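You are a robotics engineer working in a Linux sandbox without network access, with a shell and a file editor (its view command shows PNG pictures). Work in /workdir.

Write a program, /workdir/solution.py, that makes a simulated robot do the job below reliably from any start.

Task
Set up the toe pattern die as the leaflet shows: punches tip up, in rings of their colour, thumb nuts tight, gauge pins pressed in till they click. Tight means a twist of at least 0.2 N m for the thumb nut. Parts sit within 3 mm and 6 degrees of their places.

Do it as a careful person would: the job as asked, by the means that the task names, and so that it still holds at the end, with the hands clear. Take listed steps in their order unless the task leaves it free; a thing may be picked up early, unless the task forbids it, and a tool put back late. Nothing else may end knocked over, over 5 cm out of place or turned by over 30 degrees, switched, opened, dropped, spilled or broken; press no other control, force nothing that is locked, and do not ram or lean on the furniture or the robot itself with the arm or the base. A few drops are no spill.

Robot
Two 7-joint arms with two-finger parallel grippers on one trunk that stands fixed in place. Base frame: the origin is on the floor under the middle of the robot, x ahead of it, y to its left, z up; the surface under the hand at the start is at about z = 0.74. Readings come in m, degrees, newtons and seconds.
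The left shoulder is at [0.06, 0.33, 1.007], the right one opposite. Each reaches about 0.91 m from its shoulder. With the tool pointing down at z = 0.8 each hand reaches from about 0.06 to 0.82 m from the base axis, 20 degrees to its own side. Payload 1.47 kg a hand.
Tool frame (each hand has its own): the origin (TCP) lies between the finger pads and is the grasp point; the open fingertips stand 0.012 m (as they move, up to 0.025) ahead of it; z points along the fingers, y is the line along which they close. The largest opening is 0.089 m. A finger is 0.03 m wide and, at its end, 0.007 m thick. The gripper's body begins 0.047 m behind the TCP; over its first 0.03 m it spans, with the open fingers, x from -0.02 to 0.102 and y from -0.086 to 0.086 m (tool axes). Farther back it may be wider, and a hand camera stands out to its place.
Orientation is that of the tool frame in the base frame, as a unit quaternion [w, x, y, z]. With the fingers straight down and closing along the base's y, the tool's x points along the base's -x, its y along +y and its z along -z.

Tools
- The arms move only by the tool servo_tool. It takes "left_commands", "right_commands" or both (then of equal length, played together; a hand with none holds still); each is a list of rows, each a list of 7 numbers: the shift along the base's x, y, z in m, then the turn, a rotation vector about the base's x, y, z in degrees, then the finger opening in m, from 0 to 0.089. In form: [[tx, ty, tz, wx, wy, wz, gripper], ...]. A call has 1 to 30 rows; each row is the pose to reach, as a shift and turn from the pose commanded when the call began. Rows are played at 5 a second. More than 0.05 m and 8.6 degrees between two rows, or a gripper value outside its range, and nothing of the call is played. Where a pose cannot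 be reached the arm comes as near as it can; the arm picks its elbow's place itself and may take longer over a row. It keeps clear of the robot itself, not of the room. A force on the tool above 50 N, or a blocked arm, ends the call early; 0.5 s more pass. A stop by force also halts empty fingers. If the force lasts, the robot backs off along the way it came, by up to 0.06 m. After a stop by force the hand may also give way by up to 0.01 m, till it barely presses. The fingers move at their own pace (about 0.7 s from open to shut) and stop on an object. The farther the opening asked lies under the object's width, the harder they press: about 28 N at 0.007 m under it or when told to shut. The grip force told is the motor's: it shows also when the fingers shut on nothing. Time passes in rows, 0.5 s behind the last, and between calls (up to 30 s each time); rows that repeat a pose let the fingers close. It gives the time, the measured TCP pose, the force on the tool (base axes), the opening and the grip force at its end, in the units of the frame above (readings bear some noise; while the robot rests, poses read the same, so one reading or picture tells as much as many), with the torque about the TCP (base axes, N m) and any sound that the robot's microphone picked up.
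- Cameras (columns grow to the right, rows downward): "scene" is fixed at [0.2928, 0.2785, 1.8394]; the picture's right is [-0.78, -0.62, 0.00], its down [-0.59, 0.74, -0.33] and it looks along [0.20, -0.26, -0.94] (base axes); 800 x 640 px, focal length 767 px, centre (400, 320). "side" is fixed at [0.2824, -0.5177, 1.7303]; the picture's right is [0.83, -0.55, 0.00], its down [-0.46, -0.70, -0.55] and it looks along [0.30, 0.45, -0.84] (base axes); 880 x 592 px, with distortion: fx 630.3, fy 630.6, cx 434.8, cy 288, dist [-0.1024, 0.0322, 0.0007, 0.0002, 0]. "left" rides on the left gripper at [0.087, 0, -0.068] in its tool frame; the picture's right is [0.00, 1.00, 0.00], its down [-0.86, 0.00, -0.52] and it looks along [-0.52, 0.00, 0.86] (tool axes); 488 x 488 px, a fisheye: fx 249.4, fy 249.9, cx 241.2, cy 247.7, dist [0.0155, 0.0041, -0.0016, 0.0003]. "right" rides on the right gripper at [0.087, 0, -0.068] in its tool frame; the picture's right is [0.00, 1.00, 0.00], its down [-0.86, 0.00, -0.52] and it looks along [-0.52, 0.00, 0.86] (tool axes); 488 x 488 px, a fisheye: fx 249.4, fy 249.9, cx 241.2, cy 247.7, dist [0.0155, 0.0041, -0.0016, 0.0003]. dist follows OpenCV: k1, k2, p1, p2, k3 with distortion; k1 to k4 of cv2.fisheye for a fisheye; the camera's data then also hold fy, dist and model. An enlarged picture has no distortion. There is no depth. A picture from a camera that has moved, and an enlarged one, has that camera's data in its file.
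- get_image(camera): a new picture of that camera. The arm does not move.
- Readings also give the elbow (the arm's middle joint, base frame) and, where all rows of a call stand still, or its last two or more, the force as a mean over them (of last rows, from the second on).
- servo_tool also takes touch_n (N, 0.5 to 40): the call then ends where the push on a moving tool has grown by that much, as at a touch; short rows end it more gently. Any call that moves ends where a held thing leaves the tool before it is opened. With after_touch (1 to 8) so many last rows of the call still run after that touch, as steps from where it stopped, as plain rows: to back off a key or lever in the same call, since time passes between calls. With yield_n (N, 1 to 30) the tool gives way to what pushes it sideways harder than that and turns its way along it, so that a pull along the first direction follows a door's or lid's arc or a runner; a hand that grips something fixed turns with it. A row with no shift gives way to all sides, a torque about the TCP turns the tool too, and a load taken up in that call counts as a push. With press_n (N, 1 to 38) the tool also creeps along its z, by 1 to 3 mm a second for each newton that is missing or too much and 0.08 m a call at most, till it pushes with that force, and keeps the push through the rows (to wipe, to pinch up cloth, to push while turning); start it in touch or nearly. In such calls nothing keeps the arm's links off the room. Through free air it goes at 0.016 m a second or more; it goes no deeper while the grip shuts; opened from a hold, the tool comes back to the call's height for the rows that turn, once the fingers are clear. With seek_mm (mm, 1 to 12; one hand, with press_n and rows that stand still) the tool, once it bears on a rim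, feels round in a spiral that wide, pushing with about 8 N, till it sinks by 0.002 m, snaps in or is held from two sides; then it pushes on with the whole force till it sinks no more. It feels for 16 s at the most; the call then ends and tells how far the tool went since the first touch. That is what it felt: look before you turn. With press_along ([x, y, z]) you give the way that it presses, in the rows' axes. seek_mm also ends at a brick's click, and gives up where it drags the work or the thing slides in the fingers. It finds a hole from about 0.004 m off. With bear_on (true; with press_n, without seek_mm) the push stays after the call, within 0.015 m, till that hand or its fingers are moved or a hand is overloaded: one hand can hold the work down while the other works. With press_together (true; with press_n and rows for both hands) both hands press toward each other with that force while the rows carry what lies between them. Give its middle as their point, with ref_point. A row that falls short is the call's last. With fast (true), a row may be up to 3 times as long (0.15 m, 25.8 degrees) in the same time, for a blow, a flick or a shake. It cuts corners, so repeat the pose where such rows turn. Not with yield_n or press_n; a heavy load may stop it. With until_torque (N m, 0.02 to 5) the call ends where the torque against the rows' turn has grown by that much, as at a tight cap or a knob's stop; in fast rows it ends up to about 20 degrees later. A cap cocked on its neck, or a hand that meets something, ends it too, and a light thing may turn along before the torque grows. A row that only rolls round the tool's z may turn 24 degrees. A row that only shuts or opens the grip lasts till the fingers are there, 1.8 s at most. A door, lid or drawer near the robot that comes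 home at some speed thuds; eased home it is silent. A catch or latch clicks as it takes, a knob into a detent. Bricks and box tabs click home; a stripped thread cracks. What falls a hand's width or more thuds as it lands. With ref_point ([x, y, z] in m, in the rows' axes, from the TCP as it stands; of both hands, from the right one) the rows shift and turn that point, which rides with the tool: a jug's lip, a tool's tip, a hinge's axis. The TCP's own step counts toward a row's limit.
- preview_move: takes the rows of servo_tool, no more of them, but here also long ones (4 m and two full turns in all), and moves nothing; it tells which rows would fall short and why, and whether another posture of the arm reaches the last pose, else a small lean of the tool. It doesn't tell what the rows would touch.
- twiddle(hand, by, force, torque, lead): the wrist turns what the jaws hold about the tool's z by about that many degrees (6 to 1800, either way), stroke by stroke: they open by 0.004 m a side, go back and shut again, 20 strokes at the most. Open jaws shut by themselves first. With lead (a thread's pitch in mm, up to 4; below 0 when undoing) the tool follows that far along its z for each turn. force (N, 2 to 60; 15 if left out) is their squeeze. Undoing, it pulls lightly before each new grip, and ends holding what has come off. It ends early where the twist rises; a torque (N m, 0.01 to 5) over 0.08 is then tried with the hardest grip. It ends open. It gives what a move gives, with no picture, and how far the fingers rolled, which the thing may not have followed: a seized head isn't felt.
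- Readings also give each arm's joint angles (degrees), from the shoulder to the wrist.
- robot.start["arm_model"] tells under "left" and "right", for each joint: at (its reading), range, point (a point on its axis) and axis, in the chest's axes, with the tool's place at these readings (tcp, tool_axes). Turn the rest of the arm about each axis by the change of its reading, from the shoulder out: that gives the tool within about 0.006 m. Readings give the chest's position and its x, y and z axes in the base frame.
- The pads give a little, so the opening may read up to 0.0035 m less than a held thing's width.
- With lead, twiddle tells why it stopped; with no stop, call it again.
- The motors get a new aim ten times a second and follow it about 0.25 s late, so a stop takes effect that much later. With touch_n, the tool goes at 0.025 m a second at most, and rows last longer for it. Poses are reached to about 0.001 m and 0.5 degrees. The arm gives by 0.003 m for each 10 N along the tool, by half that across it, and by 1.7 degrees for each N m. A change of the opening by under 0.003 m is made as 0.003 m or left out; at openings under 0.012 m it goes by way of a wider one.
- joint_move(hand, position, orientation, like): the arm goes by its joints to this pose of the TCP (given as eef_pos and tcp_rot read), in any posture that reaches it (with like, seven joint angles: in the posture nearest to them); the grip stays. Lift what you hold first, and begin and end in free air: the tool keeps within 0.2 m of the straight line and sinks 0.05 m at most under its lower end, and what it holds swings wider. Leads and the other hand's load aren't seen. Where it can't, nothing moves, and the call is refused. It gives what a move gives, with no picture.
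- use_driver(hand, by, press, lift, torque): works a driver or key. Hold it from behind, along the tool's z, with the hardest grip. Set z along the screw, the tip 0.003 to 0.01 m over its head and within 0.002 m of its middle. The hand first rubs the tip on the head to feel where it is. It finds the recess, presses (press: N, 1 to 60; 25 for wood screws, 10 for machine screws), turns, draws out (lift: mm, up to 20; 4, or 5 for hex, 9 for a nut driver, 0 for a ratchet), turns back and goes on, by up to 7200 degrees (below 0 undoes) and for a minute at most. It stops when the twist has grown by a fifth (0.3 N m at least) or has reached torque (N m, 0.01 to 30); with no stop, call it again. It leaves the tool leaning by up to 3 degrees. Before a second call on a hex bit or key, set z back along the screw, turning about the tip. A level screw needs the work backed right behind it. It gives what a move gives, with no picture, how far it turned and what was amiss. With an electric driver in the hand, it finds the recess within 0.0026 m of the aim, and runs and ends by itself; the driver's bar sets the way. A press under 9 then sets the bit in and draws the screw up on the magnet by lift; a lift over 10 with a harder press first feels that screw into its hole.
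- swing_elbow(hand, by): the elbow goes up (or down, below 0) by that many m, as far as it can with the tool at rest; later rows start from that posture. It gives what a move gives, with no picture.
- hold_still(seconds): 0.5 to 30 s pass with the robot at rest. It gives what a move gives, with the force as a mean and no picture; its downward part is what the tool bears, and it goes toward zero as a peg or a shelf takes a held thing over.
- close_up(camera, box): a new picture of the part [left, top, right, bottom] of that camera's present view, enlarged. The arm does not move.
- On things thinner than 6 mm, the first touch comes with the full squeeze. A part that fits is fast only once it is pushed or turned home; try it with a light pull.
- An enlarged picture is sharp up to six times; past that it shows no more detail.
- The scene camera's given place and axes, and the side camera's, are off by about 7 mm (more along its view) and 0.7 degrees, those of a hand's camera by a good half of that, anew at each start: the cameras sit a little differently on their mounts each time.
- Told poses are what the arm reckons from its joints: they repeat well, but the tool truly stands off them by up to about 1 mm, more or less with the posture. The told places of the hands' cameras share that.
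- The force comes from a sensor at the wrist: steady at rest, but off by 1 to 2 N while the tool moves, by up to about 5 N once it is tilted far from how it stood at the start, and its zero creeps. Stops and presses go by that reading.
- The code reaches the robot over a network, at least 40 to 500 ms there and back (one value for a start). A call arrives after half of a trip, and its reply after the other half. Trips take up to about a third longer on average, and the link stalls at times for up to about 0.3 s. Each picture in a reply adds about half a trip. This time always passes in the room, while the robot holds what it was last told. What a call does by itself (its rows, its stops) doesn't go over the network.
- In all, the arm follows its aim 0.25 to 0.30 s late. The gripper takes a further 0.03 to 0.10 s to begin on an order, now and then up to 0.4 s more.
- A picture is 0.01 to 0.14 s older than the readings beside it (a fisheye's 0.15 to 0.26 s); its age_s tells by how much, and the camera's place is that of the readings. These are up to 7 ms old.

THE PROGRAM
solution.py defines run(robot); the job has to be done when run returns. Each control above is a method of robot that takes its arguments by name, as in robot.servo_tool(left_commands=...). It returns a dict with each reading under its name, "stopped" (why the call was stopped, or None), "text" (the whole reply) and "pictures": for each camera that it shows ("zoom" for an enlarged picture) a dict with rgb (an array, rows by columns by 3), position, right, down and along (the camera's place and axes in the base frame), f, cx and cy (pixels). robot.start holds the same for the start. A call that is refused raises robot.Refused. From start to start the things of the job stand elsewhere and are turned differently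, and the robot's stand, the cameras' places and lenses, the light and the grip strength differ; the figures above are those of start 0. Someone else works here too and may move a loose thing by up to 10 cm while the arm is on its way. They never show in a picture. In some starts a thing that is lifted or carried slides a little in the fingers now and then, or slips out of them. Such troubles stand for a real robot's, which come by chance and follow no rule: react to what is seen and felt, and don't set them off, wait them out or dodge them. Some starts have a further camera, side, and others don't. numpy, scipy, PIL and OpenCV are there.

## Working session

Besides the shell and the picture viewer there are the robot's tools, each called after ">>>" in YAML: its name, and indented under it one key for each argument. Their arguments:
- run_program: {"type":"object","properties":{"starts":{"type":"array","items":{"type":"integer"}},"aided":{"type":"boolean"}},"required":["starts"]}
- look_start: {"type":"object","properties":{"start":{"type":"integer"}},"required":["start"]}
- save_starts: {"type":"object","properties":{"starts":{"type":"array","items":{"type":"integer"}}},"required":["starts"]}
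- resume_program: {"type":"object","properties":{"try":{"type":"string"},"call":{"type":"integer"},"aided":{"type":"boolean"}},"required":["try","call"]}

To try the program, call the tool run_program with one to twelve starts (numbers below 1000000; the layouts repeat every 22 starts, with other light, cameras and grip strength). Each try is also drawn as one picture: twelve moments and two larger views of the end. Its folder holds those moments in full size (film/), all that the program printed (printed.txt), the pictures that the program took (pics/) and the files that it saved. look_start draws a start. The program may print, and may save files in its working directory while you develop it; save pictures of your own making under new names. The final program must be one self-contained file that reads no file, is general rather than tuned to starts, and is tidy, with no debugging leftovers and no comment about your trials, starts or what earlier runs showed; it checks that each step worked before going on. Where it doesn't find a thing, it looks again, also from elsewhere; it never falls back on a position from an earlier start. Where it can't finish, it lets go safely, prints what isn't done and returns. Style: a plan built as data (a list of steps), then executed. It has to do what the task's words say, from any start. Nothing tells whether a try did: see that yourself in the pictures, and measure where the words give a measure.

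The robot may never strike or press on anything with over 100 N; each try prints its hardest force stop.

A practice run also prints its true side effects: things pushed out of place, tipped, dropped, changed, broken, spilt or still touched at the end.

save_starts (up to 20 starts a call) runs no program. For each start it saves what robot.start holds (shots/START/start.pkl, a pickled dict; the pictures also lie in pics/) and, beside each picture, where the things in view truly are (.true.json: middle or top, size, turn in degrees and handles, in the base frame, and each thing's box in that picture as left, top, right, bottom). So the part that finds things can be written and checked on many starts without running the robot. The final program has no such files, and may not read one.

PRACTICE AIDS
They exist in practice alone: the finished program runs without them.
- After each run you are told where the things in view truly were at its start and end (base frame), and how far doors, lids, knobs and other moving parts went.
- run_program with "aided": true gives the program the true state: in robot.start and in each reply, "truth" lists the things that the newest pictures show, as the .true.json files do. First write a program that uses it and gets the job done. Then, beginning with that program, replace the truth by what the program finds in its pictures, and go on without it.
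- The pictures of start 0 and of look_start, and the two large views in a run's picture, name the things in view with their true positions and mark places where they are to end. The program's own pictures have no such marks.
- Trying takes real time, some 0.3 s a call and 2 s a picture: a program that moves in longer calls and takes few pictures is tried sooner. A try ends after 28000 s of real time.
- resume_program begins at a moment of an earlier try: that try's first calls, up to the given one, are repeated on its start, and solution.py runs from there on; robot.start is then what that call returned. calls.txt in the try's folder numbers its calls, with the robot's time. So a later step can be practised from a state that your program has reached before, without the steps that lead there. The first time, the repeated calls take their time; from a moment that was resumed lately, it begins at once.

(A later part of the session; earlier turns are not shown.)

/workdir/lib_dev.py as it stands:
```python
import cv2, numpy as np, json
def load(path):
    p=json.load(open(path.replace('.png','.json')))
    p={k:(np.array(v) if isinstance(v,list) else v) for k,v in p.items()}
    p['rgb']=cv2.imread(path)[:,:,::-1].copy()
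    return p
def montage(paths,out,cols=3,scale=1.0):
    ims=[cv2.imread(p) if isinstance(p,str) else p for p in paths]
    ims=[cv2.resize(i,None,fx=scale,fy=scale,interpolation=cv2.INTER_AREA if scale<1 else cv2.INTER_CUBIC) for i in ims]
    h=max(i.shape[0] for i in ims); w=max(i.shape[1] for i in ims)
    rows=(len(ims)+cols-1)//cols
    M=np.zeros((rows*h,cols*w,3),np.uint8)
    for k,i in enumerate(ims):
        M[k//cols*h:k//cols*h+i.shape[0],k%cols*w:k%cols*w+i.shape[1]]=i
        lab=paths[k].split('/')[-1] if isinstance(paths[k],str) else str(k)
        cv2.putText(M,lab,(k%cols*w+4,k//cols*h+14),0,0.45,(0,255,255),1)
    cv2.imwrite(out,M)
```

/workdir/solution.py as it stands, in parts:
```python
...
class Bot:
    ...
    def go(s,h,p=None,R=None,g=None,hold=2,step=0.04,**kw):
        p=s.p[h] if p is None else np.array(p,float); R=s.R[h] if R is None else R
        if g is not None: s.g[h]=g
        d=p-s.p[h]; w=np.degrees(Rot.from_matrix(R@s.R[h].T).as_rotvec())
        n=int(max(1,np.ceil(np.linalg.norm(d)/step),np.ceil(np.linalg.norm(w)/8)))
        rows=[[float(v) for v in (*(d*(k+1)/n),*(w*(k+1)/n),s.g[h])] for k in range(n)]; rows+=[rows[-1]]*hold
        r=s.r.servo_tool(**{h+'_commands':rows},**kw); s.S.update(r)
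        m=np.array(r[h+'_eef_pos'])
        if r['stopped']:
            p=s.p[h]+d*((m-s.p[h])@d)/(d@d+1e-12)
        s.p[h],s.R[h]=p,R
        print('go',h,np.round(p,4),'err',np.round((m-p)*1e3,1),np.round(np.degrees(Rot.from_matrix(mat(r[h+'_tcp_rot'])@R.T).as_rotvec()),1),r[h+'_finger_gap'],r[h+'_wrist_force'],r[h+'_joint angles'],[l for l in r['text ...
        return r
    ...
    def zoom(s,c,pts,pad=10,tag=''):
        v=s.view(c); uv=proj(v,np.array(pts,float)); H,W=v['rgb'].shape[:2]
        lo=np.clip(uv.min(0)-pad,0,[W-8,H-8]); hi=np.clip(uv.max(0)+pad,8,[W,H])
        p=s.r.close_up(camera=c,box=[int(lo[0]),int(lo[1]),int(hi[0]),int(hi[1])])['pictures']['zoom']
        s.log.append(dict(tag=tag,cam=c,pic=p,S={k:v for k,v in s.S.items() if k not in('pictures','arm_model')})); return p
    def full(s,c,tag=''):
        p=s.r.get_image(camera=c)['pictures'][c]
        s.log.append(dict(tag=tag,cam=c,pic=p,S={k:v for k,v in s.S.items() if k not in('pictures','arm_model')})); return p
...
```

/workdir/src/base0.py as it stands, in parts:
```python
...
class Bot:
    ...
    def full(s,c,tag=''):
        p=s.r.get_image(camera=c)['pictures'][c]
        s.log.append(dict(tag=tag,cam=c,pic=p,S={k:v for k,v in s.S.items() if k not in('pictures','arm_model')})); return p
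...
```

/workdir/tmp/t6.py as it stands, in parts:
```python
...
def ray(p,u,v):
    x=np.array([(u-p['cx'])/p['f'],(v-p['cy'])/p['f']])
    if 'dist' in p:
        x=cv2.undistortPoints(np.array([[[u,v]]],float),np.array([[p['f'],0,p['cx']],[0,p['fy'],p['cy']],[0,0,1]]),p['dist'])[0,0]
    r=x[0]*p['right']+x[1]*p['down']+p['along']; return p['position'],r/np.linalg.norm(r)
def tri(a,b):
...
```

```bash
mkdir -p /workdir/src && cd /workdir && cat > src/p1_geometry.py <<'E'
"""Sets up the toe pattern die as its leaflet shows.

Lengths are in millimetres and angles in degrees; poses are 4 x 4 matrices in the base frame.
Every thing has its origin in the middle of its underside, with z up.
"""
from collections import namedtuple
from itertools import product

import cv2
import numpy as np
from scipy.spatial.transform import Rotation


# ---------------------------------------------------------------- poses

def rigid(rotation, position):
    pose = np.eye(4)
    pose[:3, :3], pose[:3, 3] = rotation, position
    return pose


def at(x=0.0, y=0.0, z=0.0, yaw=0.0):
    c, s = np.cos(np.radians(yaw)), np.sin(np.radians(yaw))
    return rigid([[c, -s, 0], [s, c, 0], [0, 0, 1]], (x, y, z))


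def motion(step):
    """The pose made of a shift step[:3] and a rotation vector step[3:]."""
    return rigid(cv2.Rodrigues(np.radians(np.asarray(step[3:], float)))[0], step[:3])


def inverse(pose):
    return rigid(pose[:3, :3].T, -pose[:3, :3].T @ pose[:3, 3])


def apply(pose, points):
    return np.asarray(points, float) @ pose[:3, :3].T + pose[:3, 3]


def shifted(pose, shift):
    return rigid(pose[:3, :3], pose[:3, 3] + shift)


def raised(pose, height):
    return shifted(pose, (0, 0, height))


def yaw_of(pose):
    return np.degrees(np.arctan2(pose[1, 0], pose[0, 0]))


def tilt_of(pose):
    return np.degrees(np.arccos(np.clip(pose[2, 2], -1, 1)))


def wrapped(angle):
    return (angle + 180) % 360 - 180


def apart(a, b):
    """The level distance between two poses."""
    return np.hypot(*(a[:2, 3] - b[:2, 3]))


FINGERS_DOWN = np.diag([1.0, -1.0, -1.0])


def tool_pose(position, heading, lean=0.0, roll=0.0):
    """Heading is the bearing of the hand's camera; lean swings the fingers toward that side."""
    turn = Rotation.from_euler("ZYX", [heading, -lean, roll], degrees=True)
    return rigid(turn.as_matrix() @ FINGERS_DOWN, position)


def attitude_of(tool):
    """Heading, lean and roll of a tool pose."""
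    return Rotation.from_matrix(tool[:3, :3] @ FINGERS_DOWN).as_euler("ZYX", degrees=True) * (1, -1, 1)


# ---------------------------------------------------------------- shapes

def circle(x, y, z, radius, count=24):
    """Points and tangents of a level circle."""
    angle = (np.arange(count) + 0.5) * 2 * np.pi / count
    out = np.column_stack([np.cos(angle), np.sin(angle), np.zeros(count)])
    return (x, y, z) + radius * out, np.cross((0, 0, 1), out)


def line(start, end, count):
    along = np.subtract(end, start, dtype=float)
    return np.linspace(start, end, count), np.tile(along / np.linalg.norm(along), (count, 1))


def joined(curves):
    return np.vstack([c[0] for c in curves]), np.vstack([c[1] for c in curves])


def box_distance(points, low, high):
    outside = np.maximum(low - points, points - high)
    return np.linalg.norm(np.maximum(outside, 0), axis=-1) + np.minimum(outside.max(-1), 0)


class Slab:
    """A flat box, long along its y, with circles (x, y, radius) on its top."""

    def __init__(self, width, length, height, circles=()):
        self.width, self.length, self.height, self.circles = width, length, height, circles
        self.low = np.array([-width / 2, -length / 2, 0])
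        self.high = np.array([width / 2, length / 2, height])

    def outline(self, eye):
        """Points and tangents of the edges that show from eye."""
        curves = [circle(x, y, self.height, radius, 16) for x, y, radius in self.circles]
        for axis, side in product((0, 1), (-1, 1)):
            ends = np.zeros((2, 3))
            ends[:, axis] = side * self.high[axis]
            ends[:, 1 - axis] = 8 - self.high[1 - axis], self.high[1 - axis] - 8
            ends[:, 2] = 0 if side * eye[axis] > self.high[axis] else self.height
            curves.append(line(*ends, 20 + int(self.high[1 - axis] / 5)))
        return joined(curves)

    def distance(self, points):
        return box_distance(points, self.low, self.high)


class Turned:
    """A round thing: cylinders (bottom, top, radius) and circles (z, radius) on its end faces."""

    def __init__(self, cylinders, circles):
        self.cylinders, self.circles = cylinders, circles
        self.height = max(top for _, top, _ in cylinders)
        self.radius = max(radius for _, _, radius in cylinders)
        self.width = 2 * self.radius
        self.low = np.array([-self.radius, -self.radius, 0])
        self.high = np.array([self.radius, self.radius, self.height])

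    def outline(self, eye):
        """Points and tangents of the edges that show from eye."""
        away = max(np.hypot(eye[0], eye[1]), 1e-6)
        toward = np.array([eye[0], eye[1], 0]) / away
        across = np.cross((0, 0, 1), toward)
        curves = [circle(0, 0, z, radius, 32) for z, radius in self.circles
                  if (eye[2] > z) == (z > self.height / 2)]
        for bottom, top, radius in self.cylinders:
            if away > 2 * radius:
                k = radius / away
                for side in (-1, 1):
                    rim = radius * (k * toward + side * np.sqrt(1 - k * k) * across)
                    curves.append(line(rim + (0, 0, bottom), rim + (0, 0, top), 2 + int((top - bottom) / 2)))
        bottom, top, radius = self.cylinders[0 if eye[2] > self.height / 2 else -1]
        points, tangents = circle(0, 0, bottom if eye[2] > self.height / 2 else top, radius, 32)
        near = points @ toward > radius * radius / away
        points, tangents = joined(curves + [(points[near], tangents[near])])
        shown = ~self.hides(points, eye)
        return points[shown], tangents[shown]

    def hides(self, points, eye):
        way = eye - points
        way /= np.linalg.norm(way, axis=1, keepdims=True)
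        return self.distance(points[:, None] + np.arange(1, 25)[:, None] * way[:, None]).min(1) < -0.4

    def distance(self, points):
        away, z = np.hypot(points[..., 0], points[..., 1]), points[..., 2]
        parts = [(away - radius, np.maximum(bottom - z, z - top)) for bottom, top, radius in self.cylinders]
        return np.min([np.hypot(np.maximum(a, 0), np.maximum(b, 0)) + np.minimum(np.maximum(a, b), 0)
                       for a, b in parts], axis=0)


def punch_shape(tip):
    return Turned([(0, 33, 4.0), (38, 40, tip)], [(40, tip - 0.05), (40, tip - 0.55)])


# ---------------------------------------------------------------- the parts and the plan

TABLE = 740.0
STUDS = [(0, 82), (0, -82)]
GAUGE_HOLES = [(55, 45), (55, -45)]
RINGS = {"large punch": [(0, 0)],
         "medium punch": [(19, 0), (-19, 0), (0, 38), (0, -38)],
         "small punch": [(0, 57), (0, -57), (14, 20), (14, -20), (-14, 20), (-14, -20)]}
PATTERN = [place for places in RINGS.values() for place in places]
SLOTS = list(product((-40, 0, 40), (-80, -40, 0, 40, 80)))
SLOT_FLOOR = 5.0
STUD_LINE = at(-7.5, 0, 20)

SHAPES = {
    "die": Slab(135, 250, 20, [(x - 7.5, y, 4.1) for x, y in GAUGE_HOLES]),
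    "stud": Turned([(0, 43, 5.0), (43, 57, 4.0)], [(57, 3.0)]),
    "block": Slab(120, 200, 18),
    "leaflet": Slab(300, 420, 2),
    "backing plate": Slab(56, 196, 4, [(x, y, 5.5) for x, y in STUDS]),
    "punch holder": Slab(56, 196, 18, [(x, y, 5.5) for x, y in STUDS]
                         + [(x, y, radius) for x, y in PATTERN for radius in (4.3, 7.35)]),
    "stripper plate": Slab(56, 196, 6, [(x, y, 5.5) for x, y in STUDS] + [(x, y, 4.8) for x, y in PATTERN]),
    "large punch": punch_shape(3.5),
    "medium punch": punch_shape(2.5),
    "small punch": punch_shape(1.5),
    "spring": Turned([(0, 16, 10.5)], [(16, 10.5), (16, 5.6), (0, 10.5), (0, 5.6)]),
    "thumb nut": Turned([(0, 6.5, 9.0), (6.5, 18, 14.0)], [(18, 13.7), (18, 4.2), (0, 9.0), (0, 4.2)]),
    "gauge pin": Turned([(0, 39, 4.0), (39, 63, 7.0)], [(63, 5.5)]),
}

E
cat > src/p2_vision.py <<'E'

# ---------------------------------------------------------------- the hand's shape

def finger_length(gap):
    """How far the fingertips stand ahead of the TCP."""
    return np.interp(gap, (0, 8, 20, 40, 56, 70, 89), (24.4, 25.1, 25.5, 24.2, 22.2, 18.8, 12.4))


def hand_boxes(gap):
    """The gripper as boxes (low corner, high corner) in the tool frame; the last three are its camera and wrist."""
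    tip, inner = finger_length(gap), gap / 2
    finger = [((-12, inner, tip - 3), (12, inner + 7, tip)),
              ((-15, inner, tip - 38), (15, inner + 7, tip - 3)),
              ((-6, inner + 7, tip - 38), (6, inner + 11, tip - 9)),
              ((-16, inner, tip - 52), (16, inner + 18, tip - 38)),
              ((-19, inner / 2, -77), (19, min(inner + 42, 86), tip - 52))]
    mirrored = [((a[0], -b[1], a[2]), (b[0], -a[1], b[2])) for a, b in finger]
    rest = [((-21, -55, -77), (21, 55, -47)), ((-39, -55, -160), (39, 55, -77)),
            ((70, -17, -88), (104, 17, -50)), ((30, -10, -150), (100, 10, -88)),
            ((-48, -48, -300), (48, 48, -160))]
    return np.array(finger + mirrored + rest, float)


def box_points(low, high, spacing):
    """Points spread over a box's faces."""
    axes = [np.linspace(a, b, 2 + int((b - a) / spacing)) for a, b in zip(low, high)]
    grid = np.stack(np.meshgrid(*axes), -1).reshape(-1, 3)
    return grid[((grid == low) | (grid == high)).any(1)]


# ---------------------------------------------------------------- pictures

class View:
    """A picture with its camera. Screens are boxes (pose, low, high) that hide what lies behind them."""

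    def __init__(self, picture, correction=np.eye(4), screens=()):
        self.picture, self.screens = picture, list(screens)
        self.rgb = picture["rgb"].astype(np.float32)
        u, _, v = np.linalg.svd(np.column_stack([picture[axis] for axis in ("right", "down", "along")]))
        self.told = rigid(u @ v, 1000 * np.asarray(picture["position"]))
        self.pose = self.told @ correction
        self.size = np.array(self.rgb.shape[1::-1])

    def pixels(self, local):
        """Array coordinates of points given in the camera's frame."""
        lens = self.picture
        x, y, z = np.moveaxis(local, -1, 0)
        if lens.get("model") == "fisheye":
            r = np.hypot(x, y) + 1e-9
            angle = np.arctan2(r, z)
            scale = angle * np.polyval([*lens["dist"][::-1], 1], angle ** 2) / r
            u, v = x * scale, y * scale
        else:
            u, v = x / np.maximum(z, 1), y / np.maximum(z, 1)
            if "dist" in lens:
                k1, k2, p1, p2, k3 = lens["dist"]
                r2 = np.minimum(u * u + v * v, 1.5)
                scale = np.polyval([k3, k2, k1, 1], r2)
                u, v = (u * scale + 2 * p1 * u * v + p2 * (r2 + 2 * u * u),
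                        v * scale + 2 * p2 * u * v + p1 * (r2 + 2 * v * v))
        return np.stack([u * lens["f"] + lens["cx"], v * lens.get("fy", lens["f"]) + lens["cy"]], -1) - 0.5

    def project(self, points):
        return self.pixels(apply(inverse(self.pose), points))

    def pixel_size(self, point):
        return np.linalg.norm(point - self.pose[:3, 3]) / self.picture["f"]

    def sees(self, points):
        pixels = self.project(points)
        seen = ((pixels > 3) & (pixels < self.size - 4)).all(-1)
        if self.picture.get("model") == "fisheye":
            seen &= np.linalg.norm(pixels - self.size / 2, axis=-1) < self.size.min() / 2
        for pose, low, high in self.screens:
            eye = apply(inverse(pose), self.pose[:3, 3])
            way = apply(inverse(pose), points) - eye + 1e-9
            a, b = (low - eye) / way, (high - eye) / way
            enter, leave = np.minimum(a, b).max(-1), np.maximum(a, b).min(-1)
            seen &= ~((enter < leave) & (enter > 0) & (enter < 0.995))
        return seen

    def colours(self, points):
        return sample(self.rgb, self.project(points))

    def trace(self, points, tangents):
        """Where a curve lies in the picture, and its normals there."""
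        pixels = self.project(points)
        along = self.project(points + 0.05 * tangents) - pixels
        along /= np.linalg.norm(along, axis=1, keepdims=True) + 1e-12
        return pixels, along[:, ::-1] * (-1, 1)

    def edges(self, pixels, normals, reach):
        """The offset of the strongest edge within reach along each normal; NaN where there is none."""
        steps = np.arange(-reach - 2.5, reach + 2.75, 0.5)
        across = pixels[:, None] + steps[:, None] * normals[:, None]
        sideways = (normals[:, ::-1] * (-1, 1))[:, None]
        profile = sum(sample(self.rgb, across + k * sideways) for k in (-1, 0, 1)) / 3
        slope = np.linalg.norm(cv2.filter2D(profile, -1, np.array([[-1, -3, -4, 0, 4, 3, 1]]) / 13), axis=-1)
        row, peak = np.arange(len(pixels)), slope[:, 5:-5].argmax(1) + 5
        a, b, c = (slope[row, peak + k] for k in (-1, 0, 1))
        offset = steps[peak] + 0.25 * (a - c) / np.minimum(a - 2 * b + c, -1e-6)
        return np.where((b >= a) & (b >= c) & (b > 2.5), offset, np.nan)


def sample(image, pixels):
    flat = np.asarray(pixels, np.float32).reshape(-1, 2)
    grid = np.pad(flat, ((0, -len(flat) % 1024), (0, 0))).reshape(-1, 1024, 2)
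    values = cv2.remap(image, grid, None, cv2.INTER_LINEAR, borderMode=cv2.BORDER_REPLICATE)
    return values.reshape(-1, *image.shape[2:])[:len(flat)].reshape(*pixels.shape[:-1], *image.shape[2:])


def shown_outline(view, shape, pose):
    """The part of a shape's outline that the view shows, in the shape's own frame."""
    points, tangents = shape.outline(apply(inverse(pose), view.pose[:3, 3]))
    seen = view.sees(apply(pose, points))
    return points[seen], tangents[seen]


def snap(view, shape, pose, spans):
    """Of a grid of poses within spans (as in motion) round pose, the one whose outline best lies on edges."""
    points, tangents = shown_outline(view, shape, pose)
    if len(points) < 12:
        return pose, 0.0
    points, tangents = (a[::1 + len(a) // 200] for a in (points, tangents))
    pixel = view.pixel_size(pose[:3, 3])
    lever = np.radians(np.linalg.norm(points, axis=1).max())
    extent = np.array(spans, float) * (1, 1, 1, lever, lever, lever)
    spacing = 1.5 * pixel
    while np.prod(2 * np.ceil(extent / spacing) + 1) > 5000:
        spacing *= 1.15
    grid = np.array(list(product(*(np.linspace(-span, span, 2 * int(n) + 1)
                                   for span, n in zip(spans, np.ceil(extent / spacing))))))
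    turns = Rotation.from_rotvec(grid[:, 3:], degrees=True).as_matrix()
    pixels = view.project(apply(pose, points @ turns.transpose(0, 2, 1) + grid[:, None, :3]))
    _, normals = view.trace(apply(pose, points), tangents @ pose[:3, :3].T)
    blur = max(1.0, 0.5 * spacing / pixel)
    smooth = cv2.GaussianBlur(np.sqrt(view.rgb + 8), None, blur)
    slope = np.linalg.norm(sample(smooth, pixels + blur * normals) - sample(smooth, pixels - blur * normals), axis=-1)
    score = (slope / (slope + 0.8)).mean(1)
    return pose @ motion(grid[score.argmax()]), spacing / pixel


def adjust(shape, views, placing, doubts, reaches):
    """Finds the unknowns x that lay the shape's outline on the edges of the views.

    placing(x, view) is the shape's pose as that view has it; doubts are the spreads of x round zero.
    Gives x, the share of the outline that lies on an edge, and how many outline points are in sight.
    """
    doubts = np.array(doubts, float) + 1e-4
    x = np.zeros(len(doubts))
    for reach in reaches:
        matches, shown = [], 0
        for view in views:
            pose = placing(x, view)
            points, tangents = shown_outline(view, shape, pose)
            shown += len(points)
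            if len(points):
                pixels, normals = view.trace(apply(pose, points), tangents @ pose[:3, :3].T)
                offset = view.edges(pixels, normals, reach)
                ok = np.isfinite(offset)
                matches.append((view, points[ok], normals[ok], ((pixels * normals).sum(1) + offset)[ok]))
        count = sum(len(match[1]) for match in matches)
        if count < 10:
            return x, 0.0, shown

        def misses(x):
            return np.concatenate([(view.project(apply(placing(x, view), points)) * normals).sum(1) - edge
                                   for view, points, normals, edge in matches])

        pixel = views[0].pixel_size(placing(x, views[0])[:3, 3])
        noise = count * (0.04 ** 2 + (0.012 / pixel) ** 2)
        miss = misses(x)
        slopes = np.column_stack([(misses(x + 0.01 * unit) - miss) / 0.01 for unit in np.eye(len(x))])
        step = np.zeros(len(x))
        for _ in range(8):
            weight = 1 / (1 + ((miss + slopes @ step) / max(0.35, reach / 5)) ** 2) / noise
            step = -np.linalg.solve(slopes.T * weight @ slopes + np.diag(doubts ** -2),
                                    slopes.T * weight @ miss + x / doubts ** 2)
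        x = x + step
    return x, (abs(misses(x)) < 0.6 + 0.08 / pixel).sum() / shown, shown


Fit = namedtuple("Fit", "pose support shown")


def fit(view, shape, guess, doubts, spans=None):
    """The pose near guess that the view shows for the shape; with spans, it is first sought that far."""
    start, spacing = snap(view, shape, guess, spans) if spans else (guess, 2.0)
    offset = inverse(guess) @ start
    first = np.r_[offset[:3, 3], Rotation.from_matrix(offset[:3, :3]).as_rotvec(degrees=True)]
    x, support, shown = adjust(shape, [view], lambda x, _: guess @ motion(first + x), doubts,
                               (max(3.0, 1.5 * spacing), max(2.0, 0.7 * spacing), 2.0, 1.5))
    return Fit(guess @ motion(first + x), support, shown)


# ---------------------------------------------------------------- finding things on the bench

CELL = 2.0
BENCH = np.stack(np.meshgrid(np.arange(250, 1050, CELL), np.arange(-750, 700, CELL), indexing="ij"), -1)


def ramp(value, low, high):
    return np.clip((value - low) / (high - low), 0, 1)


def hues(rgb):
    """How much each colour, given relative to the bench's grey, looks like each material."""
    r, g, b = np.moveaxis(rgb, -1, 0)
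    total = r + g + b + 0.15
    warm, red, yellow = (r - b) / total, (r - g) / total, (np.minimum(r, g) - b) / total
    plain = 1 - ramp(rgb.max(-1) - rgb.min(-1), 0.15, 0.3)
    return {"blue": ramp(-warm, 0.08, 0.16) * ramp(total, 0.9, 1.3),
            "red": ramp(red, 0.2, 0.3) * (1 - ramp(yellow, 0.08, 0.14)),
            "wood": ramp(warm, 0.06, 0.12) * (1 - ramp(red, 0.2, 0.3)) * (1 - ramp(yellow, 0.16, 0.22)),
            "yellow": ramp(yellow, 0.13, 0.2) * ramp(red, -0.05, 0.0),
            "green": ramp(-red, 0.1, 0.2) * ramp(g - b, 0.0, 0.1),
            "dark": (1 - ramp(total, 1.6, 2.4)) * plain,
            "light": ramp(total, 1.5, 4.5) * plain}


class TopView:
    """A whole picture laid onto the level plane at height z."""

    def __init__(self, view, z):
        points = np.dstack([BENCH, np.full(BENCH.shape[:2], z)])
        coarse = view.sees(points[::2, ::2]).astype(np.uint8)
        self.seen = cv2.resize(coarse, BENCH.shape[1::-1], interpolation=cv2.INTER_NEAREST).astype(np.float32)
        rgb = view.colours(points)
        middle = (self.seen > 0) & (BENCH[..., 0] < 750) & (abs(BENCH[..., 1]) < 500)
        self.hue = hues(rgb / (np.median(rgb[middle], axis=0) + 1) if middle.any() else rgb)

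    def slab(self, shape, hue, z, allowed):
        """The best match (score, pose) for a slab of that hue whose middle lies in the allowed cells."""
        feature, best = (self.hue[hue] * self.seen).astype(np.float32), (0.0, None)
        half = int((np.hypot(shape.width, shape.length) / 2 + 12) / CELL)
        cells = np.dstack([*np.mgrid[-half:half + 1, -half:half + 1] * CELL, np.zeros((2 * half + 1,) * 2)])

        def mean_under(mask):
            kernel = (mask / mask.sum()).astype(np.float32)
            share = cv2.filter2D(self.seen, -1, kernel, borderType=cv2.BORDER_CONSTANT)
            return cv2.filter2D(feature, -1, kernel, borderType=cv2.BORDER_CONSTANT) / np.maximum(share, 0.6), share

        for yaw in range(-90, 90, 5):
            local = apply(at(yaw=-yaw), cells)
            out = (abs(local[..., :2]) - shape.high[:2]).max(-1)
            holes = np.zeros(out.shape, bool)
            for x, y, radius in shape.circles:
                holes |= np.hypot(local[..., 0] - x, local[..., 1] - y) < radius
            (inside, share), (around, _) = mean_under((out < 0) & ~holes), mean_under((out > 2) & (out < 12))
            score = inside - around
            if hue == "light":
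                score = (score + 2 * (inside - mean_under(holes)[0])) * (share > 0.6)
            cell = np.unravel_index((score * allowed).argmax(), score.shape)
            if score[cell] > best[0]:
                best = score[cell], at(*BENCH[cell], z, yaw)
        return best

    def spots(self, hue, allowed):
        """The middles (x, y) of the small patches of that hue, the largest first."""
        mask = cv2.morphologyEx((self.hue[hue] * self.seen > 0.5).astype(np.uint8), cv2.MORPH_CLOSE, np.ones((3, 3)))
        _, _, stats, middles = cv2.connectedComponentsWithStats(mask)
        found = [(area, BENCH[int(row + 0.5), int(column + 0.5)])
                 for (_, _, width, height, area), (column, row) in zip(stats[1:], middles[1:])
                 if area * CELL ** 2 > 60 and max(width, height) * CELL < 75 and allowed[int(row), int(column)]]
        return [place for _, place in sorted(found, key=lambda item: -item[0])]

E
cat > tmp/c1.py <<'E'
import sys,pickle,json,time; sys.path.insert(0,'.')
from lib_dev import *
exec(open('src/p1_geometry.py').read()+open('src/p2_vision.py').read())
def start_view(d,c):
    sc=[]
    if c in('left','right'):
        q=d[c+'_tcp_rot']; T=rigid(Rotation.from_quat([*q[1:],q[0]]).as_matrix(),1000*np.array(d[c+'_eef_pos']))
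        sc=[(T,lo-3,hi+3) for lo,hi in hand_boxes(89)[:-3]]
    return View(d['pictures'][c],screens=sc)
if __name__=='__main__':
  ims=[]
  for s,c in ((0,'left'),(4,'scene'),(6,'right'),(11,'left')):
    d=pickle.load(open(f'shots/{s}/start.pkl','rb'))
    t=time.time(); tv=TopView(start_view(d,c),760); print(time.time()-t)
    f=lambda a:(a*tv.seen[...,None]*255).astype(np.uint8)[::-1,::-1].copy()
    h=tv.hue
    ims+=[f(np.dstack([h['blue'],h['wood'],h['red']])),f(np.dstack([h['dark'],h['green']+h['yellow'],h['yellow']]).clip(0,1)),f(np.dstack([h['light']]*3))]
  montage(ims,'tmp/a.png',3,0.7)
E
python3 tmp/c1.py
```

```text
0.19892477989196777
0.0708475112915039
0.16539359092712402
0.16392278671264648
```

View /workdir/tmp/a.png

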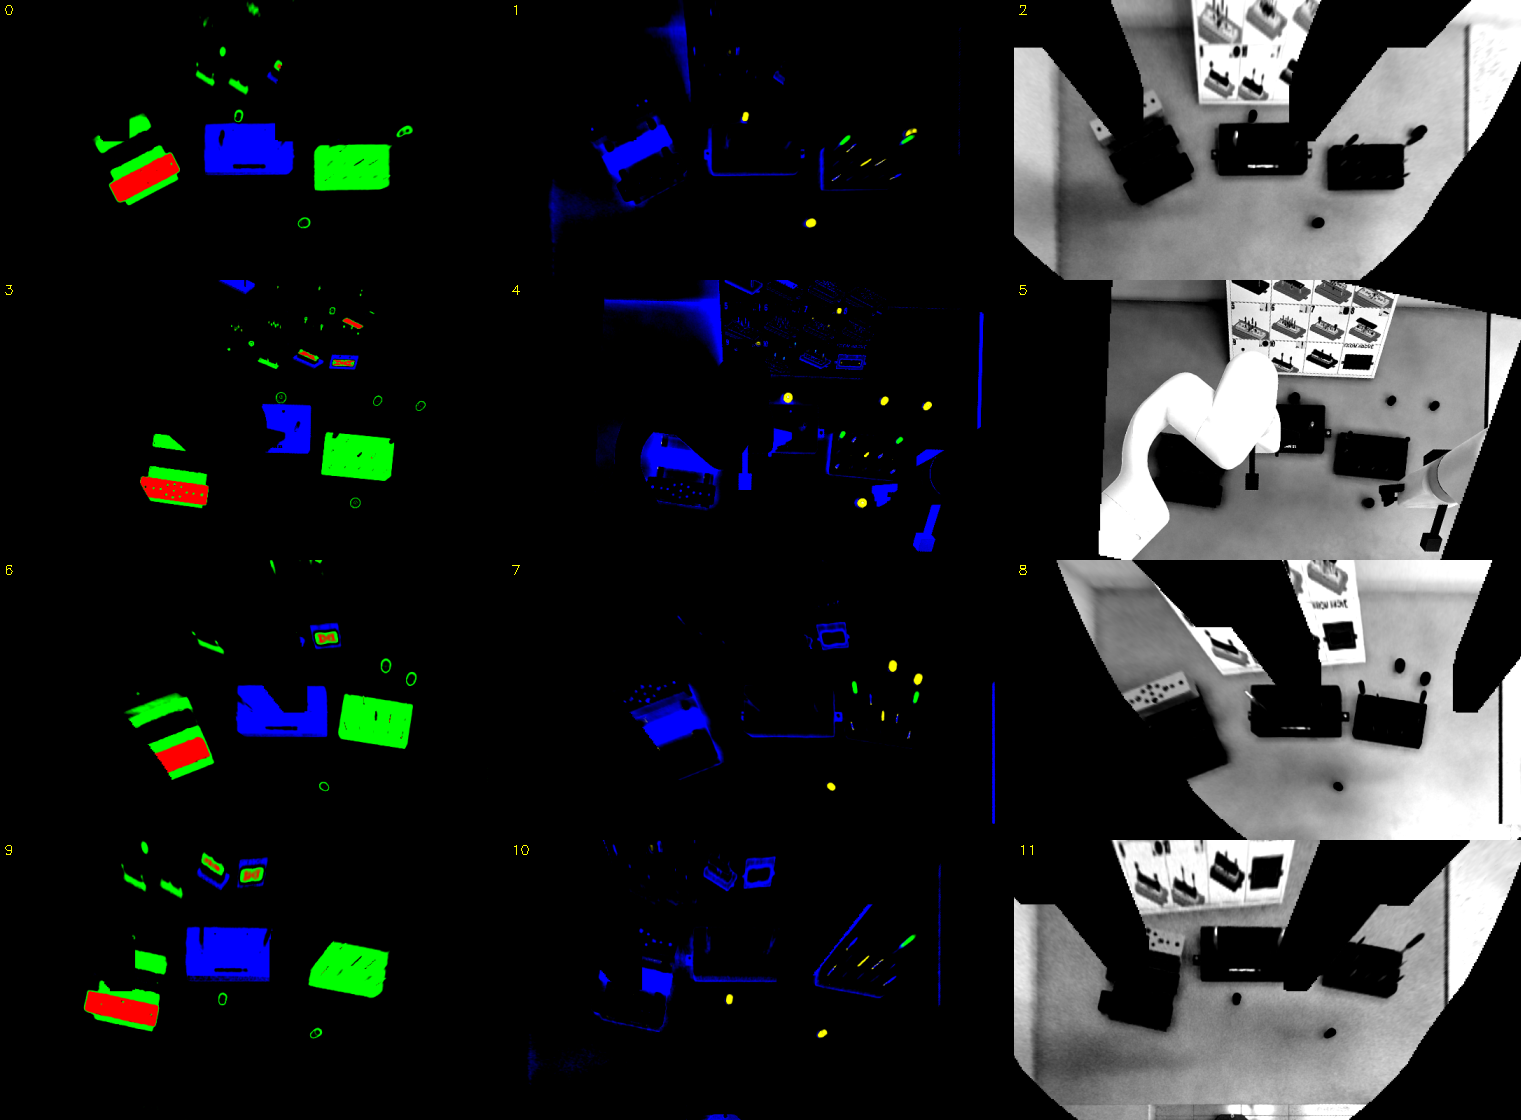

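```bash
cd /workdir && python3 - <<'E'
s=open('src/p2_vision.py').read()
a=s.index('class TopView:'); b=s.index('    def slab(')
s=s[:a]+'''class TopView:
    """Whole pictures laid together onto the level plane at height z."""

    def __init__(self, views, z):
        points = np.dstack([BENCH, np.full(BENCH.shape[:2], z)])
        layers, weights = [], []
        for view in views:
            seen = view.sees(points[::2, ::2]).repeat(2, 0).repeat(2, 1)[:len(points), :points.shape[1]]
            rgb = view.colours(points)
            middle = seen & (BENCH[..., 0] < 750) & (abs(BENCH[..., 1]) < 500)
            layers.append(hues(rgb / (np.median(rgb[middle], axis=0) + 1) if middle.any() else rgb))
            weights.append(seen * (500 / np.linalg.norm(points - view.pose[:3, 3], axis=-1)) ** 6)
        total = sum(weights)
        self.seen = (total > 0).astype(np.float32)
        self.hue = {name: sum(layer[name] * weight for layer, weight in zip(layers, weights)) / (total + 1e-9)
                    for name in layers[0]}

'''+s[b:]
s=s.replace('feature, best = (self.hue[hue] * self.seen).astype(np.float32), (0.0, None)','feature, best = self.hue[hue].astype(np.float32), (0.0, None)')
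s=s.replace('(self.hue[hue] * self.seen > 0.5)','(self.hue[hue] > 0.4)')
open('src/p2_vision.py','w').write(s)
s=open('src/p1_geometry.py').read()
s=s.replace('''def punch_shape(tip):''','''class Stand:
    """The leaflet on its tent-shaped stand; the origin is the middle of its front foot."""

    low, high = np.array([0, -210, 0]), np.array([290, 210, 262])

    def outline(self, _):
        corners = [(0, -210, 0), (0, 210, 0), (145, 210, 262), (145, -210, 262)]
        return joined([line(corners[k - 1], corners[k], 50) for k in range(4)])

    def distance(self, points):
        x, y, z = points.T
        return np.maximum(0.875 * (abs(x - 145) - 145) + 0.484 * z, abs(y) - 210)


def punch_shape(tip):''').replace('"leaflet": Slab(300, 420, 2),','"leaflet": Stand(),')
open('src/p1_geometry.py','w').write(s)
E
cat > src/p3_arm.py <<'E'

# ---------------------------------------------------------------- the arms

class Setback(Exception):
    """Something went wrong that a new attempt may mend."""


class Arm:
    """One arm with its gripper and camera. Its aim is the commanded (x, y, z, heading, lean, roll)."""

    def __init__(self, robot, side):
        self.robot, self.side = robot, side
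        self.outward = 1 if side == "left" else -1
        self.shoulder = np.array([60, 330 * self.outward, 1007])
        self.read(robot.start)
        self.take_aim()
        self.opening = 89.0
        self.lens = robot.start["pictures"][side]
        self.mount = inverse(self.pose) @ View(self.lens).told
        self.correction = np.eye(4)
        self.load = None
        self.hold = None

    def read(self, reply):
        w, x, y, z = reply[self.side + "_tcp_rot"]
        self.pose = rigid(Rotation.from_quat([x, y, z, w]).as_matrix(), 1000 * np.array(reply[self.side + "_eef_pos"]))
        self.gap = 1000 * reply[self.side + "_finger_gap"]
        self.elbow = 1000 * np.array(reply[self.side + "_elbow"])
        self.wrist_angle = reply[self.side + "_joint angles"][6]
        self.force = np.array(reply[self.side + "_wrist_force"])
        self.stopped, self.text = reply["stopped"], reply["text"]

    def take_aim(self):
        """Takes the measured pose for the commanded one."""
        self.aim = self.coordinates(self.pose, self.bearing(self.pose) + self.outward * self.wrist_angle)
        self.readings = 0

    @property
    def aimed(self):
        return tool_pose(self.aim[:3], *self.aim[3:])

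    def bearing(self, pose):
        return np.degrees(np.arctan2(pose[1, 3] - self.shoulder[1], pose[0, 3] - self.shoulder[0]))

    def coordinates(self, tool, near=None):
        """A tool pose as an aim, with the heading wound so that the wrist stays within its range."""
        near = self.bearing(tool) if near is None else near
        heading, lean, roll = attitude_of(tool)
        return np.r_[tool[:3, 3], near + wrapped(heading - near), lean, roll]

    def winding(self, tool):
        return abs(wrapped(attitude_of(tool)[0] - self.bearing(tool)))

    def spare_reach(self, tool):
        axis = tool[:3, 2]
        wrist = tool[:3, 3] - 246.8 * axis - self.shoulder
        along = wrist @ axis
        return 641 - np.hypot(along, np.linalg.norm(wrist - along * axis) - 76)

    def drawn_in(self, tool):
        """The tool pose, brought toward the shoulder till it is well within reach."""
        inward = np.r_[self.shoulder[:2] - tool[:2, 3], 0]
        while self.spare_reach(tool) < 4:
            tool = shifted(tool, 0.004 * inward)
        return tool

    def course(self, poses, stride):
        """Aims at most stride apart that lead from the present aim through the poses."""
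        aims = [self.aim]
        for pose in poses:
            goal = self.coordinates(pose)
            change = goal - aims[-1]
            count = max(np.linalg.norm(change[:3]) / stride, abs(change[3:]).sum() / 8, 1)
            aims += list(np.linspace(aims[-1], goal, int(np.ceil(count)) + 1)[1:])
        return aims[1:]

    def move(self, *poses, opening=None, stride=40, rest=1, **options):
        """Goes through the poses. Tells whether it got there; only a touch that was asked for may stop it."""
        self.opening = self.opening if opening is None else opening
        aims = self.course(poses, stride) or [self.aim]
        aims += aims[-1:] * rest
        while aims:
            count = 30 if np.ptp([aim[3] for aim in [self.aim] + aims[:30]]) < 140 else 20
            batch, aims, start = aims[:count], aims[count:], self.aim
            back = self.aimed[:3, :3].T
            rows = [[*(aim[:3] - start[:3]) / 1000,
                     *Rotation.from_matrix(tool_pose(aim[:3], *aim[3:])[:3, :3] @ back).as_rotvec(degrees=True),
                     self.opening / 1000] for aim in batch]
            self.read(self.robot.servo_tool(**{self.side + "_commands": np.array(rows).tolist()}, **options))
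            self.aim = batch[-1]
            touched = "touch_n" in options and "as was asked" in (self.stopped or "")
            if touched:
                way = self.aim - start
                self.aim = start + way * ((self.pose[:3, 3] - start[:3]) @ way[:3]) / (way[:3] @ way[:3] + 1e-9)
            elif self.stopped or "press_n" in options or np.linalg.norm(self.pose[:3, 3] - self.aim[:3]) > 8:
                self.take_aim()
            self.check_load()
            if touched:
                return False
            if self.stopped and "press_n" not in options:
                raise Setback(f"the {self.side} arm was stopped: {self.stopped}")
        return True

    def check_load(self):
        if self.load and self.opening == 0 and self.gap < self.load.shape.width - 5:
            self.load.lost, kind, self.load = True, self.load.kind, None
            raise Setback(f"the {kind} slipped out of the fingers")

    def grip(self, opening):
        self.move(opening=opening, rest=2)

    def press(self, force, seek=None):
        """Pushes straight down; with seek, feels that far round for the hole."""
        self.move(rest=9, press_n=force, press_along=[0, 0, -1], **({"seek_mm": seek} if seek else {}))

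    def screens(self):
        return [(self.pose, low - 0.5, high + 0.5) for low, high in hand_boxes(self.gap)[:-3]]

    def look(self):
        """A whole picture from the hand's camera."""
        return View(self.robot.get_image(camera=self.side)["pictures"][self.side], self.correction, self.screens())

    def zoom(self, shape, pose, margin):
        """An enlarged picture of where a shape at that pose would show."""
        corners = apply(pose, box_points(shape.low - margin, shape.high + margin, 40))
        whole = View(self.lens)
        pixels = whole.pixels(apply(inverse(self.pose @ self.mount @ self.correction), corners))
        low, high = np.clip(pixels.min(0), 30, whole.size - 70), np.clip(pixels.max(0), 70, whole.size - 30)
        grow = np.maximum(40 - (high - low), 0) / 2
        reply = self.robot.close_up(camera=self.side, box=[int(v) for v in (*(low - grow), *(high + grow))])
        return View(reply["pictures"]["zoom"], self.correction, self.screens())

E
cat > src/p4_job.py <<'E'

# ---------------------------------------------------------------- the job

class Thing:
    """A thing on the bench; doubt is how far its pose may be off."""

    def __init__(self, kind, pose, doubt=0.0):
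        self.kind, self.shape, self.pose, self.doubt = kind, SHAPES[kind], pose, doubt
        self.placed = self.lost = False


def hand_points(gap):
    """Points on the gripper, and the berth that each is given."""
    boxes = [box_points(low, high, 3 if high[2] > -5 else 12) for low, high in hand_boxes(gap)]
    points = np.vstack(boxes)
    return points, 6 * ramp(-points[:, 2], 0, 50)


class Job:
    def __init__(self, robot):
        self.robot = robot
        self.arms = [Arm(robot, "left"), Arm(robot, "right")]
        self.things = []
        self.die = None

    def all(self, *kinds):
        return [thing for thing in self.things if thing.kind in kinds]

    def clearance(self, tool, gap, skip=()):
        points, berth = hand_points(gap)
        points = apply(tool, points)
        least = (points[:, 2] - TABLE - berth).min()
        for thing in self.things:
            if thing not in skip:
                local = apply(inverse(thing.pose), points)
                near = ((local > thing.shape.low - 30) & (local < thing.shape.high + 30)).all(1)
                if near.any():
                    least = min(least, (thing.shape.distance(local[near]) - berth[near]).min() - thing.doubt)
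        return least

    def survey(self):
        views = []
        for arm in self.arms:
            arm.move(tool_pose((480, 230 * arm.outward, 1040), 0, 30), rest=2)
            views.append(arm.look())
        return views
E
cat > src/dev.py <<'E'


# ================================================================ development harness
import pickle as _pickle, time as _time, os as _os, traceback as _tb

class _Proxy:
    def __init__(s, robot, n=0):
        s._r, s.n, s.start, s.Refused = robot, n, robot.start, robot.Refused
        s.t = robot.start.get('time', 0)
    def __getattr__(s, name):
        f = getattr(s._r, name)
        def call(**kw):
            t = _time.time()
            r = f(**kw); s.n += 1; s.t = r.get('time', s.t)
            h = 'left' if ('left_commands' in kw or kw.get('hand') == 'left' or kw.get('camera') == 'left') else 'right'
            opts = {k: v for k, v in kw.items() if not k.endswith('_commands')}
            if name in ('close_up', 'get_image'):
                _log(f'  #{s.n} {name} {opts}')
            else:
                extra = [l for l in r['text'].split('\n') if l.strip() and not l.startswith(('left_', 'right_', 'chest', 'time', 'left joints', 'right joints'))]
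                rows = kw.get(h + '_commands', [])
                _log(f"  #{s.n} t{s.t:.0f} {name[:5]} {h[0]} {len(rows)} {opts or ''} p{np.round(np.array(r[h+'_eef_pos'])*1e3,1).tolist()} g{r[h+'_finger_gap']*1e3:.1f} F{r[h+'_wrist_force']} j{[int(v) for v in r[h+'_joint angles']]} ey{r[h+'_elbow'][1]:.2f} {extra or ''}")
            return r
        return call

_LOG = open('log.txt', 'w')
def _log(*a):
    _LOG.write(' '.join(str(x) for x in a) + '\n'); _LOG.flush()
_print = print
def print(*a):
    _print(*a); _log('>>', *a)
_R = None
def _p6(M):
    return np.round(np.r_[M[:3, 3], Rotation.from_matrix(M[:3, :3]).as_rotvec(degrees=True)], 2).tolist()
_fit, _nfit = fit, [0]
def fit(view, shape, guess, doubts, spans=None):
    out = _fit(view, shape, guess, doubts, spans)
    name = next((k for k, v in SHAPES.items() if v is shape), '?'); _nfit[0] += 1
    tag = f"f{_R.n:04d}_{_nfit[0]:03d}_{name.replace(' ', '_')}"
    _log(f'    {tag} sup {out.support:.2f}/{out.shown} at {np.round(out.pose[:3,3],2).tolist()} yaw {yaw_of(out.pose):.2f} d {_p6(inverse(guess) @ out.pose)}')
    im = np.ascontiguousarray(view.picture['rgb'][..., ::-1])
    for P, c in ((guess, (255, 128, 0)), (out.pose, (0, 0, 255))):
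        pts, _ = shown_outline(view, shape, P)
        if len(pts):
            for u in view.project(apply(P, pts)):
                cv2.circle(im, (int(u[0] * 16), int(u[1] * 16)), 12, c, -1, cv2.LINE_AA, 4)
    cv2.imwrite(tag + '.jpg', im)
    pic = dict(view.picture); pic['rgb'] = cv2.imencode('.png', pic['rgb'])[1]
    _pickle.dump(dict(pic=pic, corr=inverse(view.told) @ view.pose, screens=view.screens, kind=name, guess=guess, doubts=doubts, spans=spans, out=tuple(out)), open(tag + '.pkl', 'wb'))
    return out
_move = Arm.move
def _move2(self, *a, **k):
    try:
        return _move(self, *a, **k)
    finally:
        _log('      aim err', np.round(self.coordinates(self.pose, self.aim[3]) - self.aim, 1).tolist())
Arm.move = _move2
E
cat > build.sh <<'E'
#!/bin/bash
# usage: build.sh [extra dev files...]
cd /workdir; cat src/p1_geometry.py src/p2_vision.py src/p3_arm.py src/p4_job.py "$@" > solution.py; python3 -m pyflakes solution.py 2>/dev/null; python3 -c "import ast;ast.parse(open('solution.py').read())"
E
chmod +x build.sh
cat > src/probe1.py <<'E'

def run(robot):
    global _R
    _R = robot = _Proxy(robot)
    try: print(len(open('/workdir/build.sh').read()), _os.getcwd())
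    except Exception as e: print('cannot read', e)
    t=_time.time()
    job = Job(robot)
    views = job.survey()
    _pickle.dump([(v.picture, v.screens) for v in views], open('survey.pkl', 'wb'))
    print('real', _time.time()-t, t)
E
./build.sh src/dev.py src/probe1.py
```

```text
(no output)
```

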